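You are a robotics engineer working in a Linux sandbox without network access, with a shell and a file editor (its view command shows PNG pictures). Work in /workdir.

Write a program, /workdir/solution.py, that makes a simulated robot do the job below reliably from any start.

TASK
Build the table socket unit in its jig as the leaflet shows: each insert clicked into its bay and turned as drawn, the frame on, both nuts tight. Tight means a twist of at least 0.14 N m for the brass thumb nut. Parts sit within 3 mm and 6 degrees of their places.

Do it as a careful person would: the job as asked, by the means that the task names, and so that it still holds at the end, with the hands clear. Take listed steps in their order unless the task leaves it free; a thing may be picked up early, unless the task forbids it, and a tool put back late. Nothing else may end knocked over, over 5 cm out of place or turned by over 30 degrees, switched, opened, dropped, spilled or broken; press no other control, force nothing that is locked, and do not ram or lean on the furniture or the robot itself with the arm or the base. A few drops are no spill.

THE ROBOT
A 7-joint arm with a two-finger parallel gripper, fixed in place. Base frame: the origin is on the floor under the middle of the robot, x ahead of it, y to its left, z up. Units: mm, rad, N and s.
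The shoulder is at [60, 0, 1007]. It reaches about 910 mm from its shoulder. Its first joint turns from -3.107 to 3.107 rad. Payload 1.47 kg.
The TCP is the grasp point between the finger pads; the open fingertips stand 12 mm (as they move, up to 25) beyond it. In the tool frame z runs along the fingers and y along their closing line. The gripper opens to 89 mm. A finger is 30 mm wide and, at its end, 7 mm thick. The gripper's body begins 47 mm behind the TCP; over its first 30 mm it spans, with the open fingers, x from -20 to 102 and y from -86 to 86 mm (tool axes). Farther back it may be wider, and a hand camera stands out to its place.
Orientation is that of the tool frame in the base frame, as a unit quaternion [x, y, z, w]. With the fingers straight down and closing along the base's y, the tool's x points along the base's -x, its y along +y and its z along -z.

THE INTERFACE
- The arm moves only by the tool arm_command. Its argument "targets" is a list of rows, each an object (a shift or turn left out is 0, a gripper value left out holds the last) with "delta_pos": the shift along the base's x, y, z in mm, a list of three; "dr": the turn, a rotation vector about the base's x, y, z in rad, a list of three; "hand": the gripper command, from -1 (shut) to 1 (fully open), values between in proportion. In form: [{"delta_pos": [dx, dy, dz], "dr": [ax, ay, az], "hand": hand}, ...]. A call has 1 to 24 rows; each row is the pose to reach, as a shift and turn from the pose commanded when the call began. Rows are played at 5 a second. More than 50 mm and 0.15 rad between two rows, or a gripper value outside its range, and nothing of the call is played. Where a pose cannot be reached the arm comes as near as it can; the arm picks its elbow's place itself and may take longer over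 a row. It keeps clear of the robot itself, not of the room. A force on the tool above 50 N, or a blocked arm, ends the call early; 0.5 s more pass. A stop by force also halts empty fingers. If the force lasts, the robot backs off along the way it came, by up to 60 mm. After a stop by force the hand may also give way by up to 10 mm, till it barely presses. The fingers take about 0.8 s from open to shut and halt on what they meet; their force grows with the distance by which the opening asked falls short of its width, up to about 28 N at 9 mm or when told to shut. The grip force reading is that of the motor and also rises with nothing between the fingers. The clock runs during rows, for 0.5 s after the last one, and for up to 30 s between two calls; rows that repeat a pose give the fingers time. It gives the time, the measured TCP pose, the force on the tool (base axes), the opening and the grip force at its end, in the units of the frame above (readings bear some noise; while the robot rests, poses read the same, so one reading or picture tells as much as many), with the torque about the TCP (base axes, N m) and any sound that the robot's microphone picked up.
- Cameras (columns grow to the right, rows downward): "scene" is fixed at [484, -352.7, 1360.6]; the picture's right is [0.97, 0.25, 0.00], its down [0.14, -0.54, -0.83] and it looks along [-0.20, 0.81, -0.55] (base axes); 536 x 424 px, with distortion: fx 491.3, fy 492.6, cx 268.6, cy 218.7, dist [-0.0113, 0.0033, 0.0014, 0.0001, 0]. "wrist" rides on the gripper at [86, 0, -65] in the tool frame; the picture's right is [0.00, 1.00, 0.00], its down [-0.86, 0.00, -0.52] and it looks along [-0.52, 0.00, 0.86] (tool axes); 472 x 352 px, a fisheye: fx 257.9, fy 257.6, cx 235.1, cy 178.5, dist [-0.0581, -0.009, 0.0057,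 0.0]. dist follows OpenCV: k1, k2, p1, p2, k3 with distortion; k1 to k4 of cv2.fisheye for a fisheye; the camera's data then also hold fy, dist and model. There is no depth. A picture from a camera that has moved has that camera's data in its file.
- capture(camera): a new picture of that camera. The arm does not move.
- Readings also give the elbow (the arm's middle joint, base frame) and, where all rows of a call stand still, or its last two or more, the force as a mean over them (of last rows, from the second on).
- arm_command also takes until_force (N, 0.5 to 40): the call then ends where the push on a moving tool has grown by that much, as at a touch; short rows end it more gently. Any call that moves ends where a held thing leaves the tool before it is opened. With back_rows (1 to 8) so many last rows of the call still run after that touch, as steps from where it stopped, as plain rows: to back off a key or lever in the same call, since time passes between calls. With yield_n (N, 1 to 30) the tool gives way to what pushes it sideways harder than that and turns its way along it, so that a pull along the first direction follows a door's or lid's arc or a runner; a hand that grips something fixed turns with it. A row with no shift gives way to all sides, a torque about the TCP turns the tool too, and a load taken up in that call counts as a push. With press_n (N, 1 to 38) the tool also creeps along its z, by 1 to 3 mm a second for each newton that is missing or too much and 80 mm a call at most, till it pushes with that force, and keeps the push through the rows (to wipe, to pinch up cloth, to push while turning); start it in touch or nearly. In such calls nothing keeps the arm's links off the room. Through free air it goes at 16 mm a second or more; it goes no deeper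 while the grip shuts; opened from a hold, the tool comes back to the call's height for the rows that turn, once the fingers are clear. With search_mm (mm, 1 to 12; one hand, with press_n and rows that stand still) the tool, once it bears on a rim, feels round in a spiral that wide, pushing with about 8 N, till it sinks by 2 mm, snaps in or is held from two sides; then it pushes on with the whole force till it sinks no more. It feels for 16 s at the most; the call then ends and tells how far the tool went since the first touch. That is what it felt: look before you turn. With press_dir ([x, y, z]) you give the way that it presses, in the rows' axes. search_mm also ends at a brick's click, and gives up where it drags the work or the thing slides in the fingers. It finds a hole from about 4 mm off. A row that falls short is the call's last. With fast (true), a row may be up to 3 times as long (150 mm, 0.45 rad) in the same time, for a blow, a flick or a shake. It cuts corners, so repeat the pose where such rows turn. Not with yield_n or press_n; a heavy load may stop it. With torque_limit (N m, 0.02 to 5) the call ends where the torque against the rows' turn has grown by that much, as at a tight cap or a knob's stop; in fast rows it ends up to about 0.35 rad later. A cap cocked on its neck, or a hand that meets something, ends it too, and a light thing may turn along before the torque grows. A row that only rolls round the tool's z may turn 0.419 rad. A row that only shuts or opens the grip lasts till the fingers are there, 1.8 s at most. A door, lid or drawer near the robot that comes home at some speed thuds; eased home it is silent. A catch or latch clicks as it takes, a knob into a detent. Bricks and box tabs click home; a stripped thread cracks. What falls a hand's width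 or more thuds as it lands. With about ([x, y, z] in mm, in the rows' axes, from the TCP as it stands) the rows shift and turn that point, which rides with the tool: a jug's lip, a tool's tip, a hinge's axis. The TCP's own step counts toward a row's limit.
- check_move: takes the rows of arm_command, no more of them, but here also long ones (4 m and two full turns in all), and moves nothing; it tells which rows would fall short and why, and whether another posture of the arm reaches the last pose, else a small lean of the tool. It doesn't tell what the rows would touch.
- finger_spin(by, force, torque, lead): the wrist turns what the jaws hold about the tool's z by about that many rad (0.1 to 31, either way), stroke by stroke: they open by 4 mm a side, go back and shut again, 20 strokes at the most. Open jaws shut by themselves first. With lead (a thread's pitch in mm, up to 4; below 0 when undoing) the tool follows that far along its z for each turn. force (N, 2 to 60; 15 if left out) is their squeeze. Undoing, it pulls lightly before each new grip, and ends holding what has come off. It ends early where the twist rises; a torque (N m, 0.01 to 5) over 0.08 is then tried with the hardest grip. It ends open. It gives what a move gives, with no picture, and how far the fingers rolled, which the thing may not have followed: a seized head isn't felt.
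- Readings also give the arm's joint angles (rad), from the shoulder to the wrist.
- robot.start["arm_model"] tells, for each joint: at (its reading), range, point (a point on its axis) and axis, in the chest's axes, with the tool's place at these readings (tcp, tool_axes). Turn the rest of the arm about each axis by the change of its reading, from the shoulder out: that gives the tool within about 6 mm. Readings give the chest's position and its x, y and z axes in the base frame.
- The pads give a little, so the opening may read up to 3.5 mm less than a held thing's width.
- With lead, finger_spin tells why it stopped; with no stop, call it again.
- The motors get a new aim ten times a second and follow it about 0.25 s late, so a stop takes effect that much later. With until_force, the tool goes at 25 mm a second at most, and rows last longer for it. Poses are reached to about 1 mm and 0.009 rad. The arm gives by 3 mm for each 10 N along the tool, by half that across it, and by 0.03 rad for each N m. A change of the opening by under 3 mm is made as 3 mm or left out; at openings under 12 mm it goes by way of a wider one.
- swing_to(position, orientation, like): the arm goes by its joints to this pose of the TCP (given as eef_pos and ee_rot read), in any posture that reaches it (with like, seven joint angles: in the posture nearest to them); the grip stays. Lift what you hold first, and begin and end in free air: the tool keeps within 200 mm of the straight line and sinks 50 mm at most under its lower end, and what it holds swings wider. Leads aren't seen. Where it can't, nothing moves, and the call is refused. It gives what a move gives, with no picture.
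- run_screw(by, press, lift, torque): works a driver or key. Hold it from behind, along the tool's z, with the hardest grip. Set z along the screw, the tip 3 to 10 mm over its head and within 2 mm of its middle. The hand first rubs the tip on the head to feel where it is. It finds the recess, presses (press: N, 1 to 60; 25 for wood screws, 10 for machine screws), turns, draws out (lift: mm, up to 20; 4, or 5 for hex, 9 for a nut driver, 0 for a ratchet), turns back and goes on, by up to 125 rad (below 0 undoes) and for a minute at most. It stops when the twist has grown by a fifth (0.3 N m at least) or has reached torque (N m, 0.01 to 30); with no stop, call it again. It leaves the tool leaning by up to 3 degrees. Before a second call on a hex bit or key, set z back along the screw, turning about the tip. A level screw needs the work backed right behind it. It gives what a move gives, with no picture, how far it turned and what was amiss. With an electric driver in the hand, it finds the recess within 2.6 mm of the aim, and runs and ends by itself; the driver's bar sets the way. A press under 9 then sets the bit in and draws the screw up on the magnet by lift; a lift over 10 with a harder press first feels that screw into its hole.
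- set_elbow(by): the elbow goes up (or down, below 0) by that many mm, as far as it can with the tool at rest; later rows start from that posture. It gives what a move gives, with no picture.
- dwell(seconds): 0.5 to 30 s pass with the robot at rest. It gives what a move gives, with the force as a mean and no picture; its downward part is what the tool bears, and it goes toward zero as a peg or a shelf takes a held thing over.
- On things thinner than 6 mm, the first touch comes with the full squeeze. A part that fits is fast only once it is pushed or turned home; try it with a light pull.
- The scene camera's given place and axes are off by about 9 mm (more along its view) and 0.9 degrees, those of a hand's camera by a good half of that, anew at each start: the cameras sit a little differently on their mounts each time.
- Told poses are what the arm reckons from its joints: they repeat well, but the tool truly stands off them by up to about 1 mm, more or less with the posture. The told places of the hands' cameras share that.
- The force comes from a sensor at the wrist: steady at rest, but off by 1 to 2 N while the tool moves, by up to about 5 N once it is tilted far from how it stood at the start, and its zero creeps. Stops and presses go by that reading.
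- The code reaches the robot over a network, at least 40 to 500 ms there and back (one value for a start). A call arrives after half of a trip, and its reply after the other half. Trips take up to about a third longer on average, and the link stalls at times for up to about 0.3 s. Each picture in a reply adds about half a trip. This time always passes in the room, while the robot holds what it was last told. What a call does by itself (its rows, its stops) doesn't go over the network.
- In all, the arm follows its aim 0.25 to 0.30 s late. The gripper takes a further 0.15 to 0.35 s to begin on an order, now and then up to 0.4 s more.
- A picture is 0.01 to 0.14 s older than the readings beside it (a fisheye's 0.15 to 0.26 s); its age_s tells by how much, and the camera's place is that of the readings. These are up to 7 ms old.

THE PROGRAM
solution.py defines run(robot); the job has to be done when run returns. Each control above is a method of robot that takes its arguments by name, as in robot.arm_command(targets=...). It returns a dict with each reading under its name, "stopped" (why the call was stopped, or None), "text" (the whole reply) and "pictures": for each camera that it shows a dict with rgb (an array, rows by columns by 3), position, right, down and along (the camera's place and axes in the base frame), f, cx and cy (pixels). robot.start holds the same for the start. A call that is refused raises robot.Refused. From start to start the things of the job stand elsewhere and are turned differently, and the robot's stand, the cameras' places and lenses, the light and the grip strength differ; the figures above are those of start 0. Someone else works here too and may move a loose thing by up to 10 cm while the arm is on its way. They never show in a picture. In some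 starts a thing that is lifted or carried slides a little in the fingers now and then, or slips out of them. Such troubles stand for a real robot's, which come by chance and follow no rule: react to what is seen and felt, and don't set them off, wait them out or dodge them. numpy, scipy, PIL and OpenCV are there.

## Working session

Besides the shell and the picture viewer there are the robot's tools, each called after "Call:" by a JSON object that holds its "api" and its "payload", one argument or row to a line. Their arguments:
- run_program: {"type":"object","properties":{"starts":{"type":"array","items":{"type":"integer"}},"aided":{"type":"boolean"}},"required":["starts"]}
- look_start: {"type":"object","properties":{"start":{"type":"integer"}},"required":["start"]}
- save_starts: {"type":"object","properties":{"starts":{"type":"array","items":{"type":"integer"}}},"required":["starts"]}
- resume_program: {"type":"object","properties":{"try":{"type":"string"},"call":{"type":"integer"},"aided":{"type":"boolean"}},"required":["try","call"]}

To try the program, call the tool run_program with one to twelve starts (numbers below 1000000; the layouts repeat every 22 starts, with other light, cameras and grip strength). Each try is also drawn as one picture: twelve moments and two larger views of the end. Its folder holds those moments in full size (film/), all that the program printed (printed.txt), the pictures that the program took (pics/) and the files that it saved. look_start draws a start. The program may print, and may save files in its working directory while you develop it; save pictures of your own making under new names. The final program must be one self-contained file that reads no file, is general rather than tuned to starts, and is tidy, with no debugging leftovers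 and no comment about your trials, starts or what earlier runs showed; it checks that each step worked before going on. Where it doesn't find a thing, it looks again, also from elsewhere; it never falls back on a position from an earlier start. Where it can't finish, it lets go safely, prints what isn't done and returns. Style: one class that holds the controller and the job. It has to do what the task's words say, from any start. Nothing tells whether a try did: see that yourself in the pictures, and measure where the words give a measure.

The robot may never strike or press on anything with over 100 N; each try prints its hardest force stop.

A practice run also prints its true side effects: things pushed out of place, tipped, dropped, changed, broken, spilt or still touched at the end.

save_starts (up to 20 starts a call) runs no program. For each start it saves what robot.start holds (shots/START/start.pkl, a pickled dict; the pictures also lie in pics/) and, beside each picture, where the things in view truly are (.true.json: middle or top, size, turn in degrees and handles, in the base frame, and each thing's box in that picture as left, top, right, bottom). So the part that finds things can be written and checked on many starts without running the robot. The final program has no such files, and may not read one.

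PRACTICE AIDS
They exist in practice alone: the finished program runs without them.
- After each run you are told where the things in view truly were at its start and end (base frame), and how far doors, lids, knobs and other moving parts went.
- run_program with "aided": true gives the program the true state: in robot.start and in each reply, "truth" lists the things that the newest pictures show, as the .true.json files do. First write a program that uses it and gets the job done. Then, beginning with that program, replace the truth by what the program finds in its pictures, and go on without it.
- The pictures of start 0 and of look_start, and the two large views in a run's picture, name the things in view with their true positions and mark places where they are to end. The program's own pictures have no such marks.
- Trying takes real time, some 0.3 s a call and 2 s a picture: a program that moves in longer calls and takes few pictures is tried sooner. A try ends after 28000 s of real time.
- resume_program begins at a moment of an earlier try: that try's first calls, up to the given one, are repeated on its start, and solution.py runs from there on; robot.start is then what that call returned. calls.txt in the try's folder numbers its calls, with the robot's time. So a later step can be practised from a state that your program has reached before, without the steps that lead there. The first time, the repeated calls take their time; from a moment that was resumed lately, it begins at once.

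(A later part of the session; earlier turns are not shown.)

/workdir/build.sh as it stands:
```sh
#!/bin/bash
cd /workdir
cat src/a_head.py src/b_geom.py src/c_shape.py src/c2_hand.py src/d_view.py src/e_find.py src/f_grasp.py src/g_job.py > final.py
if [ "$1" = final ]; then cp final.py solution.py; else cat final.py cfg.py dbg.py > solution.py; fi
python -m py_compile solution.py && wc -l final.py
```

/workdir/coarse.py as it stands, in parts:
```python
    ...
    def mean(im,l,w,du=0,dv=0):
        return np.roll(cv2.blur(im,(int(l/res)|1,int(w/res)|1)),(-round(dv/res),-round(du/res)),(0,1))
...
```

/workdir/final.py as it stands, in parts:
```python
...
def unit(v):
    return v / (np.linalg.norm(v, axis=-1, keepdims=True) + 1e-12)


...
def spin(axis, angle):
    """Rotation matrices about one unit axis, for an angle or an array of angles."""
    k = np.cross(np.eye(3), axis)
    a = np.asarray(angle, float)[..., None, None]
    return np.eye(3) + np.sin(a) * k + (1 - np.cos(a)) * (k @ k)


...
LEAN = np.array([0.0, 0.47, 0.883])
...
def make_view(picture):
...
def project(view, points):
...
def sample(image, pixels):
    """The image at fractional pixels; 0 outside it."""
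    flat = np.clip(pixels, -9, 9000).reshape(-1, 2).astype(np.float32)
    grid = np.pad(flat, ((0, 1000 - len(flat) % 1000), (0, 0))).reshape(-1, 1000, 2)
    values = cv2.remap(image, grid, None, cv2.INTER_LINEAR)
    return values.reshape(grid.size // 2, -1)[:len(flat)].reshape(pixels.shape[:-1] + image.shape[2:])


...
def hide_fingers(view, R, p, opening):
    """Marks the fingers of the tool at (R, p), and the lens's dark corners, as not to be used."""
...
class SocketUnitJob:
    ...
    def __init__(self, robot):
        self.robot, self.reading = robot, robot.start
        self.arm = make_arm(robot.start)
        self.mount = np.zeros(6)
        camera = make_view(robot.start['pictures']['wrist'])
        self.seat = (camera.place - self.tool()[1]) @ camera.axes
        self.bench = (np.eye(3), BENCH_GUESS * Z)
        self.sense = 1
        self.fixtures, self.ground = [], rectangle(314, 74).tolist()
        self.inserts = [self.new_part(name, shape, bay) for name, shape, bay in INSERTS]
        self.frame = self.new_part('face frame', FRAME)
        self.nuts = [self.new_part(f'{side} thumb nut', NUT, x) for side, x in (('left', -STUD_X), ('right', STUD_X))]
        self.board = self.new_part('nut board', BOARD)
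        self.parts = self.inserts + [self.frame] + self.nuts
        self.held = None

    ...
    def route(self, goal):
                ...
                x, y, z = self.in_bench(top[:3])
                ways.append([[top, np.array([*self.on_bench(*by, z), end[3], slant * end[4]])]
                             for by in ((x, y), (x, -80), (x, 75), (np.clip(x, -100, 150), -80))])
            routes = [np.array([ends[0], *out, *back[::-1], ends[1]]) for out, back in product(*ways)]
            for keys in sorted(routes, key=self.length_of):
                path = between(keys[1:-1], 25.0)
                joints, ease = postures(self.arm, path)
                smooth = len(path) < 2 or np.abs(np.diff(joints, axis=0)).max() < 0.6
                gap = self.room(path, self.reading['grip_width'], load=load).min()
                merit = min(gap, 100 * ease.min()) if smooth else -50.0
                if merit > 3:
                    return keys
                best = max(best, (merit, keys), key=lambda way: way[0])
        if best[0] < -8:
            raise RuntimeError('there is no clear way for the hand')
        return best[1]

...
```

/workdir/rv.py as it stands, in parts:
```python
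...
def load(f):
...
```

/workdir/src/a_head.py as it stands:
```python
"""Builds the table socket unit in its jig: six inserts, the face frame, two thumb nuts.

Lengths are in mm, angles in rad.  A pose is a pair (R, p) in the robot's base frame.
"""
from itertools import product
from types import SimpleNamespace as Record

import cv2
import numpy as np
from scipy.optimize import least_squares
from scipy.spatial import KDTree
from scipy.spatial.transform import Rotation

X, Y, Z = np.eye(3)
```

View /workdir/tmp/v.png

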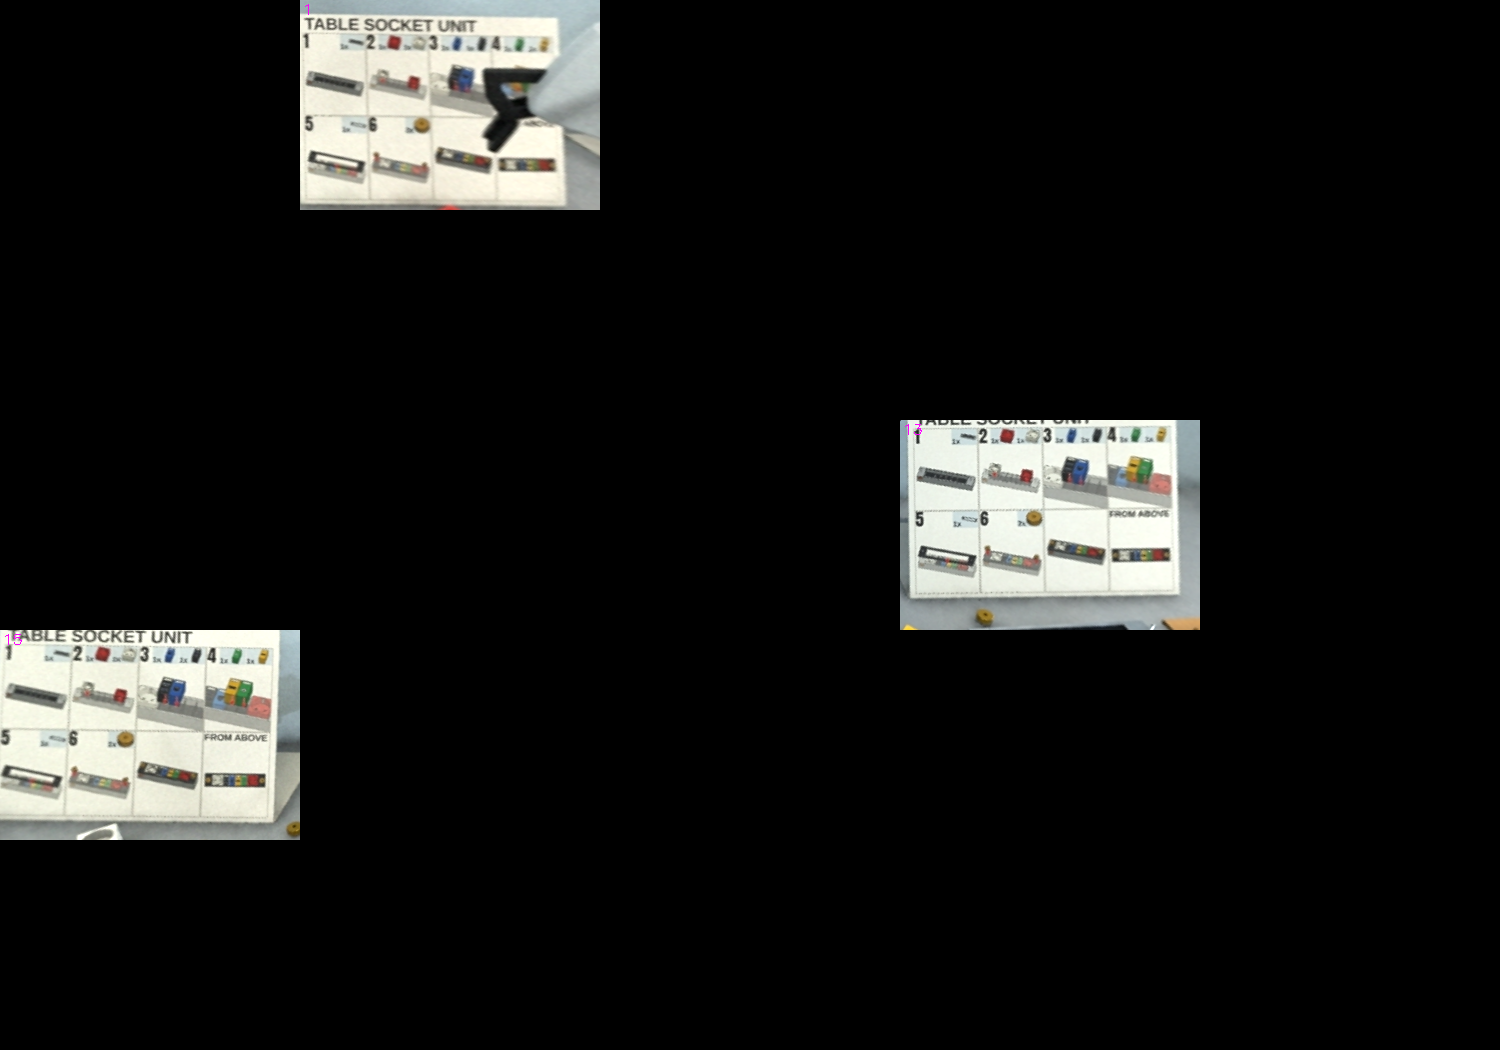

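```bash
cd /workdir && cat > tmp/leaf.py <<'EOF'
import sys; sys.path.insert(0,'/workdir')
import json,pickle,glob,re
from final import *
ims={}
for d in sorted(glob.glob('runs/0[12]*'),reverse=True):
    s=int(d.split('start')[1])%22
    if s in ims: continue
    fs=sorted(glob.glob(d+'/v*.pkl'))
    if len(fs)<14: continue
    fx=pickle.load(open(fs[13],'rb'))['state']['fixtures']
    if len(fx)<10: continue
    R,mid,half=fx[-2]; p=mid-R@np.array([0,127.5,45])
    up=R@LEAN; c=p+up*150
    u=np.linspace(-220,220,300); w=np.linspace(155,-155,210)
    P=c+u[None,:,None]*R[:,0]+w[:,None,None]*up
    K=np.array([p+R[:,0]*x+up*y for x in (110,200) for y in (50,100)])
    best=None
    for f in fs:
        o=pickle.load(open(f,'rb')); pic=dict(o['pic']); pic['rgb']=np.zeros((352,472,3),np.uint8); v=make_view(pic); v.mount=o['state']['mount']
        px=project(v,K); front=((K-v.place)@v.axes[:,2]>0).all()
        if not front or (px<5).any() or (px[:,0]>467).any() or (px[:,1]>347).any() or (np.linalg.norm(px-v.centre,axis=1)>235).any(): continue
        a=cv2.contourArea(px[[0,1,3,2]].astype(np.float32))
        if best is None or a>best[0]: best=(a,v,o['pic']['rgb'])
    if best is None: continue
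    im=sample(cv2.imdecode(best[2],1).astype(np.float32),project(best[1],P))
    im=np.clip(im/np.percentile(im,98)*255,0,255).astype(np.uint8)
    cv2.putText(im,str(s),(2,14),0,.5,(255,0,255),1); ims[s]=im
print(sorted(ims))
ims=[ims[k] for k in sorted(ims)]; ims+=[np.zeros_like(ims[0])]*(25-len(ims))
g=np.vstack([np.hstack(ims[i:i+5]) for i in range(0,25,5)])
cv2.imwrite('tmp/v.png',g[...,::-1])
a=[cv2.resize(cv2.imread(f),None,fx=1.0,fy=1.0) for f in sorted(glob.glob('runs/004_start1/pics/*wrist.png'))[1:10]]
cv2.imwrite('tmp/a.png',np.vstack([np.hstack(a[i:i+3]) for i in (0,3,6)]))
EOF
python tmp/leaf.py
```

```text
[0, 1, 2, 3, 4, 5, 6, 7, 8, 9, 10, 11, 12, 13, 14, 15, 16, 17, 18, 19, 20, 21]
```

View /workdir/tmp/v.png

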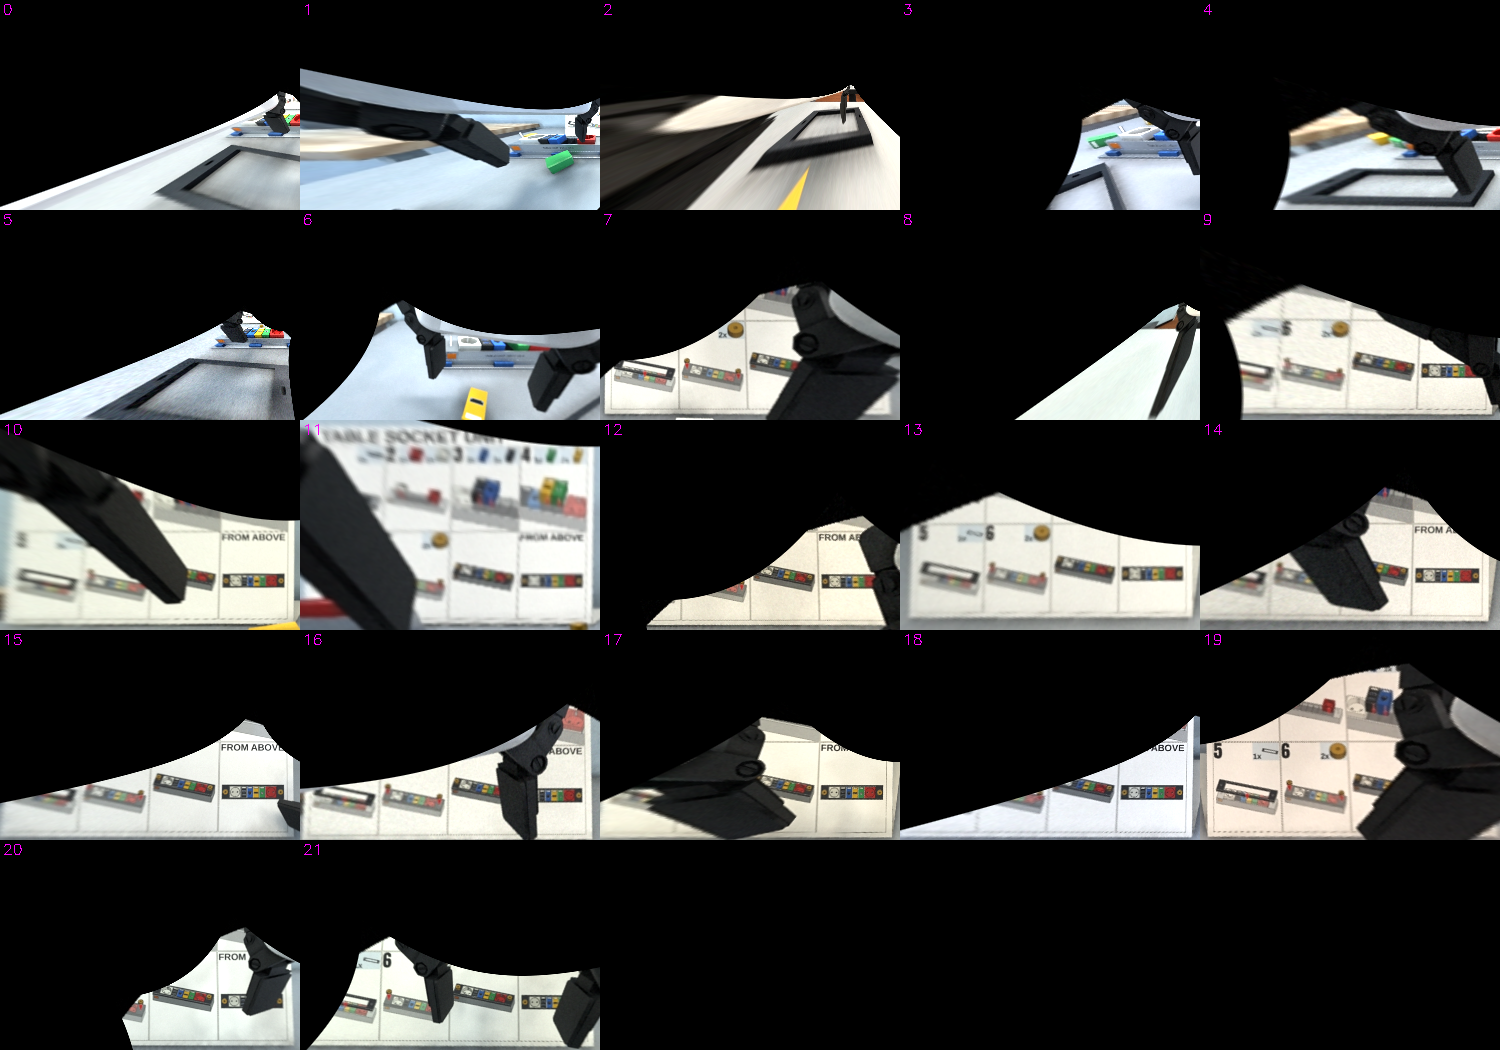

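View /workdir/tmp/a.png

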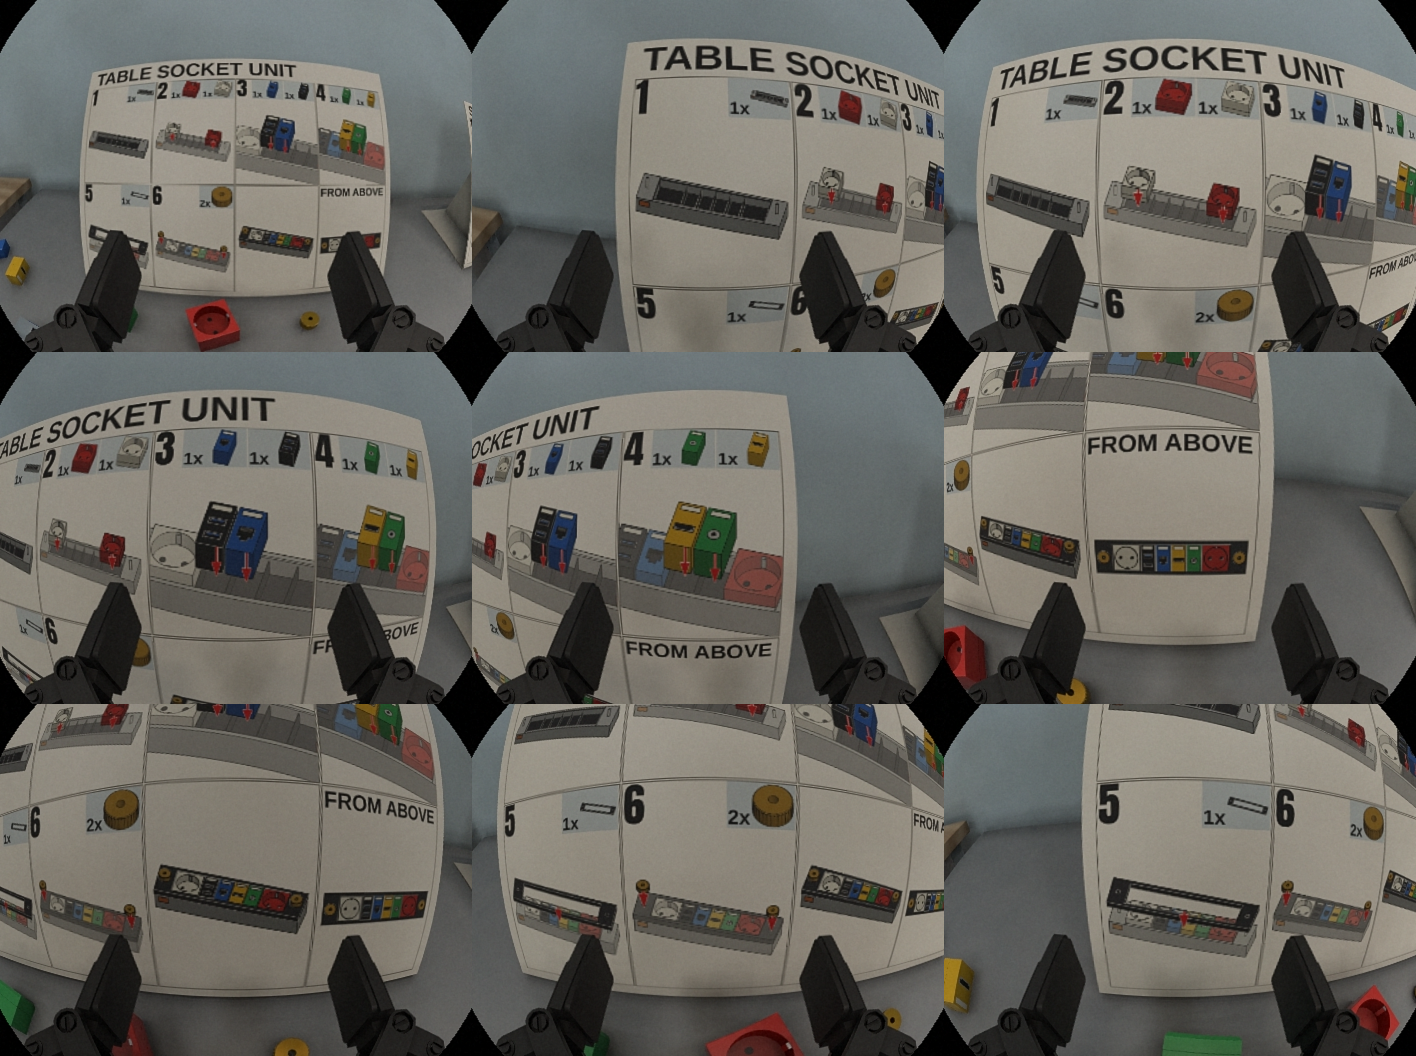

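```bash
cd /workdir && cat > tmp/leaf2.py <<'EOF'
import sys; sys.path.insert(0,'/workdir')
import json,pickle,glob,re
from final import *
ims=[]
for s in (0,1,2,3,4,5,6,8):
    d=f'runs/019_start{s+22}'; fs=sorted(glob.glob(d+'/v*.pkl')); O=[pickle.load(open(f,'rb')) for f in fs]
    T=[t for o in O for t in (o['truth'] or []) if t['name']=='leaflet']
    if not T: print('none',s); continue
    t=T[0]; R=spin(Z,np.radians(t['yaw'])); c=np.array(t['centre'],float)
    if R[:,1]@c<0: R=R@spin(Z,np.pi)
    p=c*[1,1,0]+740*Z-R[:,1]*96; up=R@LEAN
    u=np.linspace(-20,220,330); w=np.linspace(150,0,210)
    P=p+u[None,:,None]*R[:,0]+w[:,None,None]*up
    K=np.array([p+R[:,0]*x+up*y for x in (110,200) for y in (50,100)]); best=None
    for o in O:
        pic=dict(o['pic']); pic['rgb']=np.zeros((352,472,3),np.uint8); v=make_view(pic); v.mount=o['state']['mount']
        rd=o['state']['reading']; hide_fingers(v,Rotation.from_quat(rd['ee_rot']).as_matrix(),np.array(rd['eef_pos']),rd['grip_width'])
        px=project(v,np.vstack([K,K.mean(0)]))
        if not ((K-v.place)@v.axes[:,2]>0).all() or sample(v.clear,px).min()<1: continue
        a=cv2.contourArea(px[[0,1,3,2]].astype(np.float32))
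        if best is None or a>best[0]: best=(a,v,o['pic']['rgb'])
    if best is None: print('no view',s); continue
    im=sample(cv2.imdecode(best[2],1).astype(np.float32),project(best[1],P))
    im=np.clip(im/np.percentile(im,98)*255,0,255).astype(np.uint8)[...,::-1].copy()
    cv2.putText(im,str(s),(2,14),0,.5,(255,0,255),1); ims.append(im)
ims+=[np.zeros_like(ims[0])]*(8-len(ims))
g=np.vstack([np.hstack(ims[i:i+4]) for i in (0,4)])
l=cv2.imread(sorted(glob.glob('runs/004_start1/pics/*wrist.png'))[6])[175:235,140:315]
l=cv2.resize(np.clip(l*2.0,0,255).astype(np.uint8),(1320,452),interpolation=cv2.INTER_CUBIC)
# built unit from above
d='runs/026_start41'; best=None
for f in sorted(glob.glob(d+'/v*.pkl'))[-14:]:
    o=pickle.load(open(f,'rb')); pic=dict(o['pic']); pic['rgb']=cv2.imdecode(pic['rgb'],1); v=make_view(pic); v.mount=o['state']['mount']
    R,p=o['state']['bench']; K=np.array([p+R@[x,0,51] for x in (-95,-50,0,50,95)])
    rd=o['state']['reading']; hide_fingers(v,Rotation.from_quat(rd['ee_rot']).as_matrix(),np.array(rd['eef_pos']),rd['grip_width'])
    sc=sample(v.clear,project(v,K)).sum()+unit(v.place-K[2])[2]
    if best is None or sc>best[0]: best=(sc,v,pic['rgb'],R,p)
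_,v,rgb,R,p=best
P=p+51*Z+np.linspace(-145,145,1320)[None,:,None]*R[:,0]+np.linspace(35,-35,318)[:,None,None]*R[:,1]
b=sample(rgb,project(v,P))[...,::-1]
cv2.imwrite('tmp/v.png',np.vstack([g,l,b]))
EOF
python tmp/leaf2.py
```

```text
no view 0
```

View /workdir/tmp/v.png

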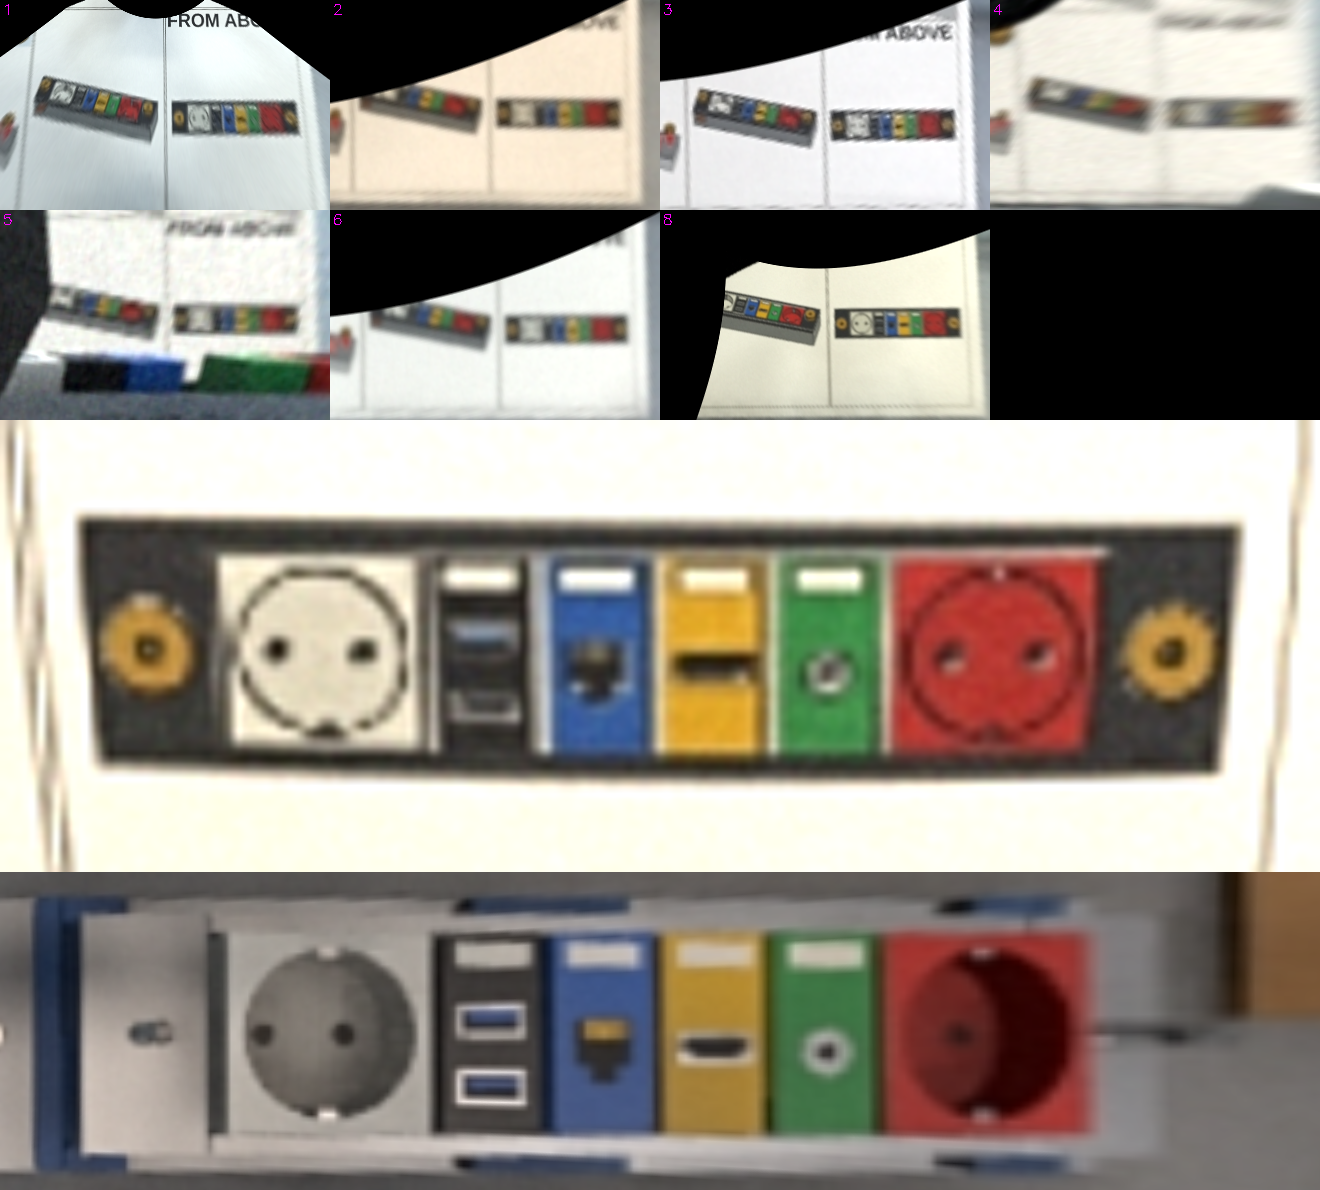

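```bash
cd /workdir && ./build.sh final && cmp final.py solution.py && grep -nE "open\(|pickle|truth|TEST|debug|start [0-9]|trial" solution.py; python - <<'EOF'
import ast,re
src=open('/workdir/solution.py').read(); t=ast.parse(src)
names=[n.name for n in ast.walk(t) if isinstance(n,(ast.FunctionDef,ast.ClassDef))]
names+=[x.id for n in t.body if isinstance(n,ast.Assign) for tt in n.targets for x in ast.walk(tt) if isinstance(x,ast.Name)]
print('unused:',[n for n in names if len(re.findall(r'\b'+n+r'\b',src))<2])
for f in ast.walk(t):
    if isinstance(f,ast.FunctionDef):
        st={x.id for x in ast.walk(f) if isinstance(x,ast.Name) and isinstance(x.ctx,ast.Store)}|{a.arg for a in f.args.args}
        ld={x.id for x in ast.walk(f) if isinstance(x,ast.Name) and isinstance(x.ctx,ast.Load)}
        if st-ld-{'_','self'}: print(f.name,st-ld-{'_','self'})
EOF
```

```text
1645 final.py
unused: ['__init__']
```

Call:
{"api": "run_program", "payload": {
  "starts": [110,111,112,113,114,115,116,117,118,119,120]
}}

```text
start 110: the program ran to its end; ended at 1152 s after 438 calls; force stops 0; side effects: none; picture: runs/027_start110/film.png
truly, at the start (base frame, mm): face frame middle [317.0, 392.0, 746.0], turned -51.0 degrees; white mains insert middle [381.0, 590.0, 756.0], turned -27.0 degrees; black charging insert middle [433.0, 212.0, 751.0], turned 129.0 degrees; blue network insert middle [145.0, 591.0, 751.0], turned 77.0 degrees; yellow video insert middle [107.0, 484.0, 751.0], turned 145.0 degrees; green audio insert middle [243.0, 669.0, 751.0], turned -10.0 degrees; red mains insert middle [618.0, 213.0, 756.0], turned 65.0 degrees; brass thumb nut middle [473.0, 504.0, 747.0], turned 134.0 degrees; brass thumb nut middle [511.0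, 310.0, 747.0], turned -140.0 degrees; nut board middle [559.0, 339.0, 747.0], turned -45.0 degrees
truly, at the end (base frame, mm): face frame middle [365.0, 491.0, 785.0], turned 135.0 degrees; white mains insert middle [313.0, 542.0, 775.0], turned -45.0 degrees; black charging insert middle [338.0, 517.0, 775.0], turned -45.0 degrees; blue network insert middle [355.0, 500.0, 775.0], turned -45.0 degrees; yellow video insert middle [373.0, 482.0, 775.0], turned -45.0 degrees; green audio insert middle [390.0, 465.0, 775.0], turned -45.0 degrees; red mains insert middle [415.0, 440.0, 775.0], turned -45.0 degrees; brass thumb nut middle [443.0, 412.0, 798.0], turned -41.0 degrees; brass thumb nut middle [285.0, 570.0, 798.0], turned -150.0 degrees; socket housing middle [364.0, 491.0, 773.0], turned -45.0 degrees; nut board middle [559.0, 339.0, 747.0], turned -45.0 degrees; leaflet middle [573.0, 639.0, 873.0], turned -44.0 degrees
red mains insert: fitted
white mains insert: fitted
blue network insert: fitted
black charging insert: fitted
green audio insert: fitted
yellow video insert: fitted
face frame: fitted
left thumb nut: fitted
right thumb nut: fitted
The socket unit is built.

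start 111: the program ran to its end; ended at 1141 s after 459 calls; force stops 0; side effects: none; picture: runs/027_start111/film.png
truly, at the start (base frame, mm): face frame middle [347.0, 188.0, 746.0], turned 130.0 degrees; white mains insert middle [386.0, 283.0, 756.0], turned -121.0 degrees; black charging insert middle [581.0, 126.0, 751.0], turned 44.0 degrees; blue network insert middle [343.0, 638.0, 751.0], turned 74.0 degrees; yellow video insert middle [392.0, 551.0, 751.0], turned -33.0 degrees; green audio insert middle [536.0, 389.0, 751.0], turned -140.0 degrees; red mains insert middle [620.0, 306.0, 756.0], turned -110.0 degrees; brass thumb nut middle [510.0, 24.0, 747.0], turned 3.0 degrees; brass thumb nut middle [705.0, 236.0, 747.0], turned 135.0 degrees; socket housing middle [470.0, 315.0, 773.0], turned -45.0 degrees; leaflet middle [738.0, 398.0, 873.0], turned -43.0 degrees; nut board middle [665.0, 163.0, 747.0], turned -45.0 degrees
truly, at the end (base frame, mm): face frame middle [471.0, 314.0, 785.0], turned 135.0 degrees; white mains insert middle [419.0, 365.0, 775.0], turned -45.0 degrees; black charging insert middle [444.0, 340.0, 775.0], turned -45.0 degrees; blue network insert middle [461.0, 323.0, 775.0], turned -45.0 degrees; yellow video insert middle [479.0, 306.0, 775.0], turned -45.0 degrees; green audio insert middle [496.0, 288.0, 775.0], turned -45.0 degrees; red mains insert middle [521.0, 263.0, 775.0], turned -45.0 degrees; brass thumb nut middle [391.0, 393.0, 798.0], turned -98.0 degrees; brass thumb nut middle [549.0, 235.0, 798.0], turned -119.0 degrees; socket housing middle [470.0, 314.0, 773.0], turned -45.0 degrees; nut board middle [665.0, 163.0, 747.0], turned -45.0 degrees; leaflet middle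 [738.0, 398.0, 873.0], turned -43.0 degrees
red mains insert: fitted
white mains insert: fitted
blue network insert: fitted
black charging insert: fitted
green audio insert: fitted
yellow video insert: fitted
face frame: fitted
left thumb nut: fitted
right thumb nut: fitted
The socket unit is built.

start 112: the program ran to its end; ended at 1505 s after 593 calls; force stops 0; side effects: none; picture: runs/027_start112/film.png
truly, at the start (base frame, mm): face frame middle [492.0, 168.0, 746.0], turned -93.0 degrees; white mains insert middle [645.0, 373.0, 756.0], turned 171.0 degrees; black charging insert middle [477.0, -174.0, 751.0], turned 167.0 degrees; blue network insert middle [740.0, 357.0, 751.0], turned -25.0 degrees; yellow video insert middle [737.0, 473.0, 751.0], turned -122.0 degrees; green audio insert middle [542.0, 352.0, 751.0], turned 125.0 degrees; red mains insert middle [550.0, -108.0, 756.0], turned 159.0 degrees; brass thumb nut middle [722.0, 150.0, 747.0], turned 28.0 degrees; brass thumb nut middle [729.0, 62.0, 747.0], turned -171.0 degrees; socket housing middle [655.0, 140.0, 773.0], turned -90.0 degrees; nut board middle [685.0, -105.0, 747.0], turned -90.0 degrees
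truly, at the end (base frame, mm): face frame middle [655.0, 141.0, 785.0], turned -90.0 degrees; white mains insert middle [655.0, 213.0, 775.0], turned 90.0 degrees; black charging insert middle [655.0, 177.0, 775.0], turned -90.0 degrees; blue network insert middle [655.0, 152.0, 775.0], turned -90.0 degrees; yellow video insert middle [655.0, 128.0, 775.0], turned -90.0 degrees; green audio insert middle [655.0, 103.0, 775.0], turned -90.0 degrees; red mains insert middle [655.0, 68.0, 775.0], turned -90.0 degrees; brass thumb nut middle [655.0, 252.0, 798.0], turned 1.0 degrees; brass thumb nut middle [655.0, 28.0, 798.0], turned 142.0 degrees; socket housing middle [655.0, 140.0, 773.0], turned -90.0 degrees; nut board middle [685.0, -105.0, 747.0], turned -90.0 degrees; leaflet middle [911.0, 232.0, 873.0], turned -91.0 degrees
red mains insert: fitted
white mains insert: fitted
blue network insert: fitted
black charging insert: fitted
green audio insert: fitted
yellow video insert: fitted
face frame: fitted
left thumb nut: fitted
right thumb nut: fitted
The socket unit is built.

start 113: the program ran to its end; ended at 1221 s after 484 calls; force stops 0; side effects: none; picture: runs/027_start113/film.png
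truly, at the start (base frame, mm): face frame middle [285.0, 282.0, 746.0], turned -77.0 degrees; white mains insert middle [99.0, 414.0, 756.0], turned -62.0 degrees; black charging insert middle [494.0, 151.0, 751.0], turned -53.0 degrees; blue network insert middle [191.0, 444.0, 751.0], turned -73.0 degrees; yellow video insert middle [372.0, 678.0, 751.0], turned -121.0 degrees; green audio insert middle [266.0, 556.0, 751.0], turned -76.0 degrees; red mains insert middle [717.0, 171.0, 756.0], turned 119.0 degrees; brass thumb nut middle [588.0, 188.0, 755.0], turned -106.0 degrees; brass thumb nut middle [468.0, 442.0, 747.0], turned -48.0 degrees; nut board middle [556.0, 199.0, 747.0], turned -48.0 degrees
truly, at the end (base frame, mm): face frame middle [399.0, 385.0, 785.0], turned -45.0 degrees; white mains insert middle [348.0, 436.0, 775.0], turned 135.0 degrees; black charging insert middle [374.0, 411.0, 775.0], turned -45.0 degrees; blue network insert middle [391.0, 394.0, 775.0], turned -45.0 degrees; yellow video insert middle [408.0, 376.0, 775.0], turned -45.0 degrees; green audio insert middle [426.0, 359.0, 775.0], turned -45.0 degrees; red mains insert middle [451.0, 334.0, 775.0], turned -45.0 degrees; brass thumb nut middle [321.0, 464.0, 798.0], turned -102.0 degrees; brass thumb nut middle [479.0, 306.0, 798.0], turned 142.0 degrees; socket housing middle [400.0, 385.0, 773.0], turned -45.0 degrees; nut board middle [556.0, 199.0, 747.0], turned -48.0 degrees; leaflet middle [662.0, 485.0, 873.0], turned -42.0 degrees
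red mains insert: fitted
white mains insert: fitted
blue network insert: fitted
black charging insert: fitted
green audio insert: fitted
yellow video insert: fitted
face frame: fitted
left thumb nut: fitted
right thumb nut: fitted
The socket unit is built.

start 114: the program ran to its end; ended at 1129 s after 432 calls; force stops 0; side effects: none; picture: runs/027_start114/film.png
truly, at the start (base frame, mm): face frame middle [363.0, 412.0, 746.0], turned -46.0 degrees; white mains insert middle [317.0, 351.0, 756.0], turned 162.0 degrees; black charging insert middle [514.0, 269.0, 751.0], turned -44.0 degrees; blue network insert middle [247.0, 616.0, 751.0], turned -72.0 degrees; yellow video insert middle [303.0, 684.0, 751.0], turned -156.0 degrees; green audio insert middle [347.0, 618.0, 751.0], turned -151.0 degrees; red mains insert middle [692.0, 154.0, 756.0], turned -30.0 degrees; brass thumb nut middle [491.0, 539.0, 747.0], turned 80.0 degrees; brass thumb nut middle [480.0, 164.0, 747.0], turned -17.0 degrees
truly, at the end (base frame, mm): face frame middle [471.0, 456.0, 785.0], turned -45.0 degrees; white mains insert middle [419.0, 507.0, 775.0], turned -45.0 degrees; black charging insert middle [444.0, 482.0, 775.0], turned -45.0 degrees; blue network insert middle [462.0, 464.0, 775.0], turned -45.0 degrees; yellow video insert middle [479.0, 447.0, 775.0], turned -45.0 degrees; green audio insert middle [496.0, 430.0, 775.0], turned -45.0 degrees; red mains insert middle [522.0, 405.0, 775.0], turned 135.0 degrees; brass thumb nut middle [550.0, 377.0, 798.0], turned -114.0 degrees; brass thumb nut middle [391.0, 535.0, 798.0], turned 0.0 degrees; socket housing middle [470.0, 456.0, 773.0], turned -45.0 degrees; nut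 board middle [665.0, 304.0, 747.0], turned -45.0 degrees; leaflet middle [616.0, 621.0, 873.0], turned -39.0 degrees
red mains insert: fitted
white mains insert: fitted
blue network insert: fitted
black charging insert: fitted
green audio insert: fitted
yellow video insert: fitted
face frame: fitted
left thumb nut: fitted
right thumb nut: fitted
The socket unit is built.

start 115: the program ran to its end; ended at 1498 s after 516 calls; force stops 0; side effects: none; picture: runs/027_start115/film.png
truly, at the start (base frame, mm): face frame middle [342.0, 438.0, 746.0], turned -48.0 degrees; white mains insert middle [207.0, 763.0, 756.0], turned -44.0 degrees; black charging insert middle [427.0, 226.0, 751.0], turned 167.0 degrees; blue network insert middle [246.0, 644.0, 751.0], turned -138.0 degrees; yellow video insert middle [257.0, 395.0, 751.0], turned -152.0 degrees; green audio insert middle [149.0, 629.0, 751.0], turned -9.0 degrees; red mains insert middle [508.0, 305.0, 756.0], turned -32.0 degrees; brass thumb nut middle [492.0, 601.0, 747.0], turned -76.0 degrees; brass thumb nut middle [574.0, 454.0, 747.0], turned -9.0 degrees; socket housing middle [435.0, 491.0, 773.0], turned -45.0 degrees
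truly, at the end (base frame, mm): face frame middle [435.0, 491.0, 785.0], turned 135.0 degrees; white mains insert middle [384.0, 543.0, 775.0], turned -45.0 degrees; black charging insert middle [409.0, 517.0, 775.0], turned -45.0 degrees; blue network insert middle [426.0, 500.0, 775.0], turned -45.0 degrees; yellow video insert middle [444.0, 482.0, 775.0], turned -45.0 degrees; green audio insert middle [461.0, 465.0, 775.0], turned -45.0 degrees; red mains insert middle [486.0, 440.0, 775.0], turned 135.0 degrees; brass thumb nut middle [514.0, 412.0, 798.0], turned 95.0 degrees; brass thumb nut middle [356.0, 570.0, 798.0], turned -37.0 degrees; socket housing middle [435.0, 491.0, 773.0], turned -45.0 degrees; nut board middle [629.0, 339.0, 747.0], turned -45.0 degrees; leaflet middle [613.0, 697.0, 873.0], turned -43.0 degrees
red mains insert: fitted
white mains insert: fitted
blue network insert: fitted
black charging insert: fitted
green audio insert: fitted
yellow video insert: fitted
face frame: fitted
left thumb nut: fitted
right thumb nut: fitted
The socket unit is built.

start 116: the program ran to its end; ended at 1496 s after 586 calls; force stops 0; side effects: none; picture: runs/027_start116/film.png
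truly, at the start (base frame, mm): face frame middle [407.0, 314.0, 746.0], turned -23.0 degrees; white mains insert middle [226.0, 636.0, 756.0], turned -4.0 degrees; black charging insert middle [563.0, 179.0, 751.0], turned -63.0 degrees; blue network insert middle [330.0, 690.0, 751.0], turned 80.0 degrees; yellow video insert middle [534.0, 525.0, 751.0], turned -50.0 degrees; green audio insert middle [150.0, 550.0, 751.0], turned 96.0 degrees; red mains insert middle [687.0, 380.0, 756.0], turned 57.0 degrees; brass thumb nut middle [590.0, 446.0, 747.0], turned 79.0 degrees; brass thumb nut middle [527.0, 347.0, 747.0], turned -72.0 degrees; nut board middle [629.0, 339.0, 747.0], turned -45.0 degrees; socket housing middle [435.0, 491.0, 773.0], turned -45.0 degrees; leaking brown cell middle [796.0, 88.0, 762.0], turned -45.0 degrees; cell rest middle [795.0, 88.0, 750.0], turned -45.0 degrees
truly, at the end (base frame, mm): face frame middle [435.0, 490.0, 785.0], turned 135.0 degrees; white mains insert middle [384.0, 542.0, 775.0], turned 135.0 degrees; black charging insert middle [409.0, 517.0, 775.0], turned -45.0 degrees; blue network insert middle [426.0, 500.0, 775.0], turned -45.0 degrees; yellow video insert middle [444.0, 482.0, 775.0], turned -45.0 degrees; green audio insert middle [461.0, 465.0, 775.0], turned -45.0 degrees; red mains insert middle [486.0, 440.0, 775.0], turned -45.0 degrees; brass thumb nut middle [514.0, 412.0, 798.0], turned -88.0 degrees; brass thumb nut middle [356.0, 570.0, 798.0], turned -159.0 degrees; socket housing middle [435.0, 491.0, 773.0], turned -45.0 degrees; nut board middle [629.0, 339.0, 747.0], turned -45.0 degrees; leaflet middle [645.0, 645.0, 873.0], turned -49.0 degrees
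red mains insert: fitted
white mains insert: fitted
blue network insert: fitted
black charging insert: fitted
green audio insert: fitted
yellow video insert: fitted
face frame: fitted
left thumb nut: fitted
right thumb nut: fitted
The socket unit is built.

start 117: the program ran to its end; ended at 1509 s after 571 calls; force stops 0; side effects: none; picture: runs/027_start117/film.png
truly, at the start (base frame, mm): face frame middle [460.0, 276.0, 746.0], turned -115.0 degrees; white mains insert middle [704.0, 300.0, 756.0], turned -178.0 degrees; black charging insert middle [685.0, 182.0, 751.0], turned -119.0 degrees; blue network insert middle [640.0, 475.0, 751.0], turned -120.0 degrees; yellow video insert middle [511.0, 465.0, 751.0], turned 179.0 degrees; green audio insert middle [690.0, 402.0, 751.0], turned 56.0 degrees; red mains insert middle [465.0, 94.0, 756.0], turned 66.0 degrees; brass thumb nut middle [696.0, 11.0, 747.0], turned -147.0 degrees; brass thumb nut middle [745.0, -36.0, 747.0], turned 103.0 degrees; socket housing middle [605.0, 240.0, 773.0], turned -90.0 degrees; nut board middle [635.0, -5.0, 747.0], turned -90.0 degrees
truly, at the end (base frame, mm): face frame middle [605.0, 240.0, 785.0], turned -90.0 degrees; white mains insert middle [604.0, 312.0, 775.0], turned 90.0 degrees; black charging insert middle [605.0, 277.0, 775.0], turned -90.0 degrees; blue network insert middle [605.0, 252.0, 775.0], turned -90.0 degrees; yellow video insert middle [605.0, 228.0, 775.0], turned -90.0 degrees; green audio insert middle [605.0, 203.0, 775.0], turned -90.0 degrees; red mains insert middle [605.0, 167.0, 775.0], turned 90.0 degrees; brass thumb nut middle [604.0, 352.0, 798.0], turned -145.0 degrees; brass thumb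 nut middle [605.0, 128.0, 798.0], turned 163.0 degrees; socket housing middle [605.0, 240.0, 773.0], turned -90.0 degrees; nut board middle [635.0, -5.0, 747.0], turned -90.0 degrees; leaflet middle [853.0, 215.0, 873.0], turned -87.0 degrees
red mains insert: fitted
white mains insert: fitted
blue network insert: fitted
black charging insert: fitted
green audio insert: fitted
yellow video insert: fitted
face frame: fitted
left thumb nut: fitted
right thumb nut: fitted
The socket unit is built.

start 118: the program ran to its end; ended at 1424 s after 613 calls; force stops 0; side effects: none; picture: runs/027_start118/film.png
truly, at the start (base frame, mm): face frame middle [326.0, 208.0, 746.0], turned 129.0 degrees; white mains insert middle [472.0, 454.0, 756.0], turned -61.0 degrees; black charging insert middle [645.0, 222.0, 751.0], turned 119.0 degrees; blue network insert middle [132.0, 570.0, 751.0], turned -93.0 degrees; yellow video insert middle [16.0, 505.0, 751.0], turned -67.0 degrees; green audio insert middle [209.0, 543.0, 751.0], turned -130.0 degrees; red mains insert middle [367.0, 571.0, 756.0], turned 9.0 degrees; brass thumb nut middle [508.0, 387.0, 747.0], turned -60.0 degrees; brass thumb nut middle [406.0, 270.0, 747.0], turned -58.0 degrees; nut board middle [559.0, 269.0, 747.0], turned -45.0 degrees
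truly, at the end (base frame, mm): face frame middle [364.0, 421.0, 785.0], turned -45.0 degrees; white mains insert middle [313.0, 472.0, 775.0], turned 135.0 degrees; black charging insert middle [338.0, 446.0, 775.0], turned -45.0 degrees; blue network insert middle [355.0, 429.0, 775.0], turned -45.0 degrees; yellow video insert middle [373.0, 412.0, 775.0], turned -45.0 degrees; green audio insert middle [390.0, 394.0, 775.0], turned -45.0 degrees; red mains insert middle [415.0, 369.0, 775.0], turned 135.0 degrees; brass thumb nut middle [443.0, 341.0, 798.0], turned -18.0 degrees; brass thumb nut middle [285.0, 499.0, 798.0], turned -69.0 degrees; socket housing middle [364.0, 420.0, 773.0], turned -45.0 degrees; nut board middle [559.0, 269.0, 747.0], turned -45.0 degrees; leaflet middle [572.0, 586.0, 873.0], turned -47.0 degrees
red mains insert: fitted
white mains insert: fitted
blue network insert: fitted
black charging insert: fitted
green audio insert: fitted
yellow video insert: fitted
face frame: fitted
left thumb nut: fitted
right thumb nut: fitted
The socket unit is built.

start 119: the program ran to its end; ended at 1620 s after 647 calls; force stops 0; side effects: none; picture: runs/027_start119/film.png
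truly, at the start (base frame, mm): face frame middle [299.0, 377.0, 746.0], turned -35.0 degrees; white mains insert middle [262.0, 287.0, 756.0], turned -131.0 degrees; black charging insert middle [463.0, 199.0, 751.0], turned -128.0 degrees; blue network insert middle [276.0, 728.0, 751.0], turned 118.0 degrees; yellow video insert middle [211.0, 540.0, 751.0], turned -105.0 degrees; green audio insert middle [402.0, 586.0, 751.0], turned -146.0 degrees; red mains insert middle [698.0, 329.0, 756.0], turned 148.0 degrees; brass thumb nut middle [696.0, 188.0, 747.0], turned -164.0 degrees; brass thumb nut middle [567.0, 215.0, 747.0], turned -117.0 degrees; socket housing middle [435.0, 421.0, 773.0], turned -45.0 degrees
truly, at the end (base frame, mm): face frame middle [435.0, 421.0, 785.0], turned -45.0 degrees; white mains insert middle [384.0, 471.0, 775.0], turned -45.0 degrees; black charging insert middle [409.0, 446.0, 775.0], turned -45.0 degrees; blue network insert middle [426.0, 429.0, 775.0], turned -45.0 degrees; yellow video insert middle [444.0, 412.0, 775.0], turned -45.0 degrees; green audio insert middle [461.0, 394.0, 775.0], turned -45.0 degrees; red mains insert middle [486.0, 369.0, 775.0], turned 135.0 degrees; brass thumb nut middle [514.0, 341.0, 798.0], turned -128.0 degrees; brass thumb nut middle [356.0, 499.0, 798.0], turned -135.0 degrees; socket housing middle [435.0, 420.0, 773.0], turned -45.0 degrees; nut board middle [629.0, 269.0, 747.0], turned -45.0 degrees; leaflet middle [573.0, 658.0, 873.0], turned -43.0 degrees
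red mains insert: fitted
white mains insert: fitted
blue network insert: fitted
black charging insert: fitted
green audio insert: fitted
yellow video insert: fitted
face frame: fitted
left thumb nut: fitted
right thumb nut: fitted
The socket unit is built.

start 120: the program ran to its end; ended at 1295 s after 523 calls; force stops 0; side effects: none; picture: runs/027_start120/film.png
truly, at the start (base frame, mm): face frame middle [251.0, 381.0, 746.0], turned 119.0 degrees; white mains insert middle [154.0, 629.0, 756.0], turned -159.0 degrees; black charging insert middle [464.0, 300.0, 751.0], turned -57.0 degrees; blue network insert middle [0.0, 671.0, 751.0], turned 156.0 degrees; yellow video insert middle [444.0, 578.0, 751.0], turned -124.0 degrees; green audio insert middle [200.0, 811.0, 751.0], turned -33.0 degrees; red mains insert middle [488.0, 231.0, 756.0], turned -55.0 degrees; brass thumb nut middle [367.0, 266.0, 747.0], turned 41.0 degrees; brass thumb nut middle [570.0, 505.0, 747.0], turned -143.0 degrees; nut board middle [523.0, 375.0, 747.0], turned -45.0 degrees; socket housing middle [329.0, 527.0, 773.0], turned -45.0 degrees
truly, at the end (base frame, mm): face frame middle [328.0, 527.0, 785.0], turned 135.0 degrees; white mains insert middle [278.0, 578.0, 775.0], turned -45.0 degrees; black charging insert middle [303.0, 552.0, 775.0], turned -45.0 degrees; blue network insert middle [320.0, 535.0, 775.0], turned -45.0 degrees; yellow video insert middle [337.0, 518.0, 775.0], turned -45.0 degrees; green audio insert middle [355.0, 500.0, 775.0], turned -45.0 degrees; red mains insert middle [380.0, 475.0, 775.0], turned -45.0 degrees; brass thumb nut middle [250.0, 606.0, 798.0], turned 163.0 degrees; brass thumb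 nut middle [408.0, 447.0, 798.0], turned -141.0 degrees; socket housing middle [329.0, 526.0, 773.0], turned -45.0 degrees; nut board middle [523.0, 375.0, 747.0], turned -45.0 degrees; leaflet middle [454.0, 783.0, 873.0], turned -43.0 degrees
red mains insert: fitted
white mains insert: fitted
blue network insert: fitted
black charging insert: fitted
green audio insert: fitted
yellow video insert: fitted
face frame: fitted
left thumb nut: fitted
right thumb nut: fitted
The socket unit is built.
```

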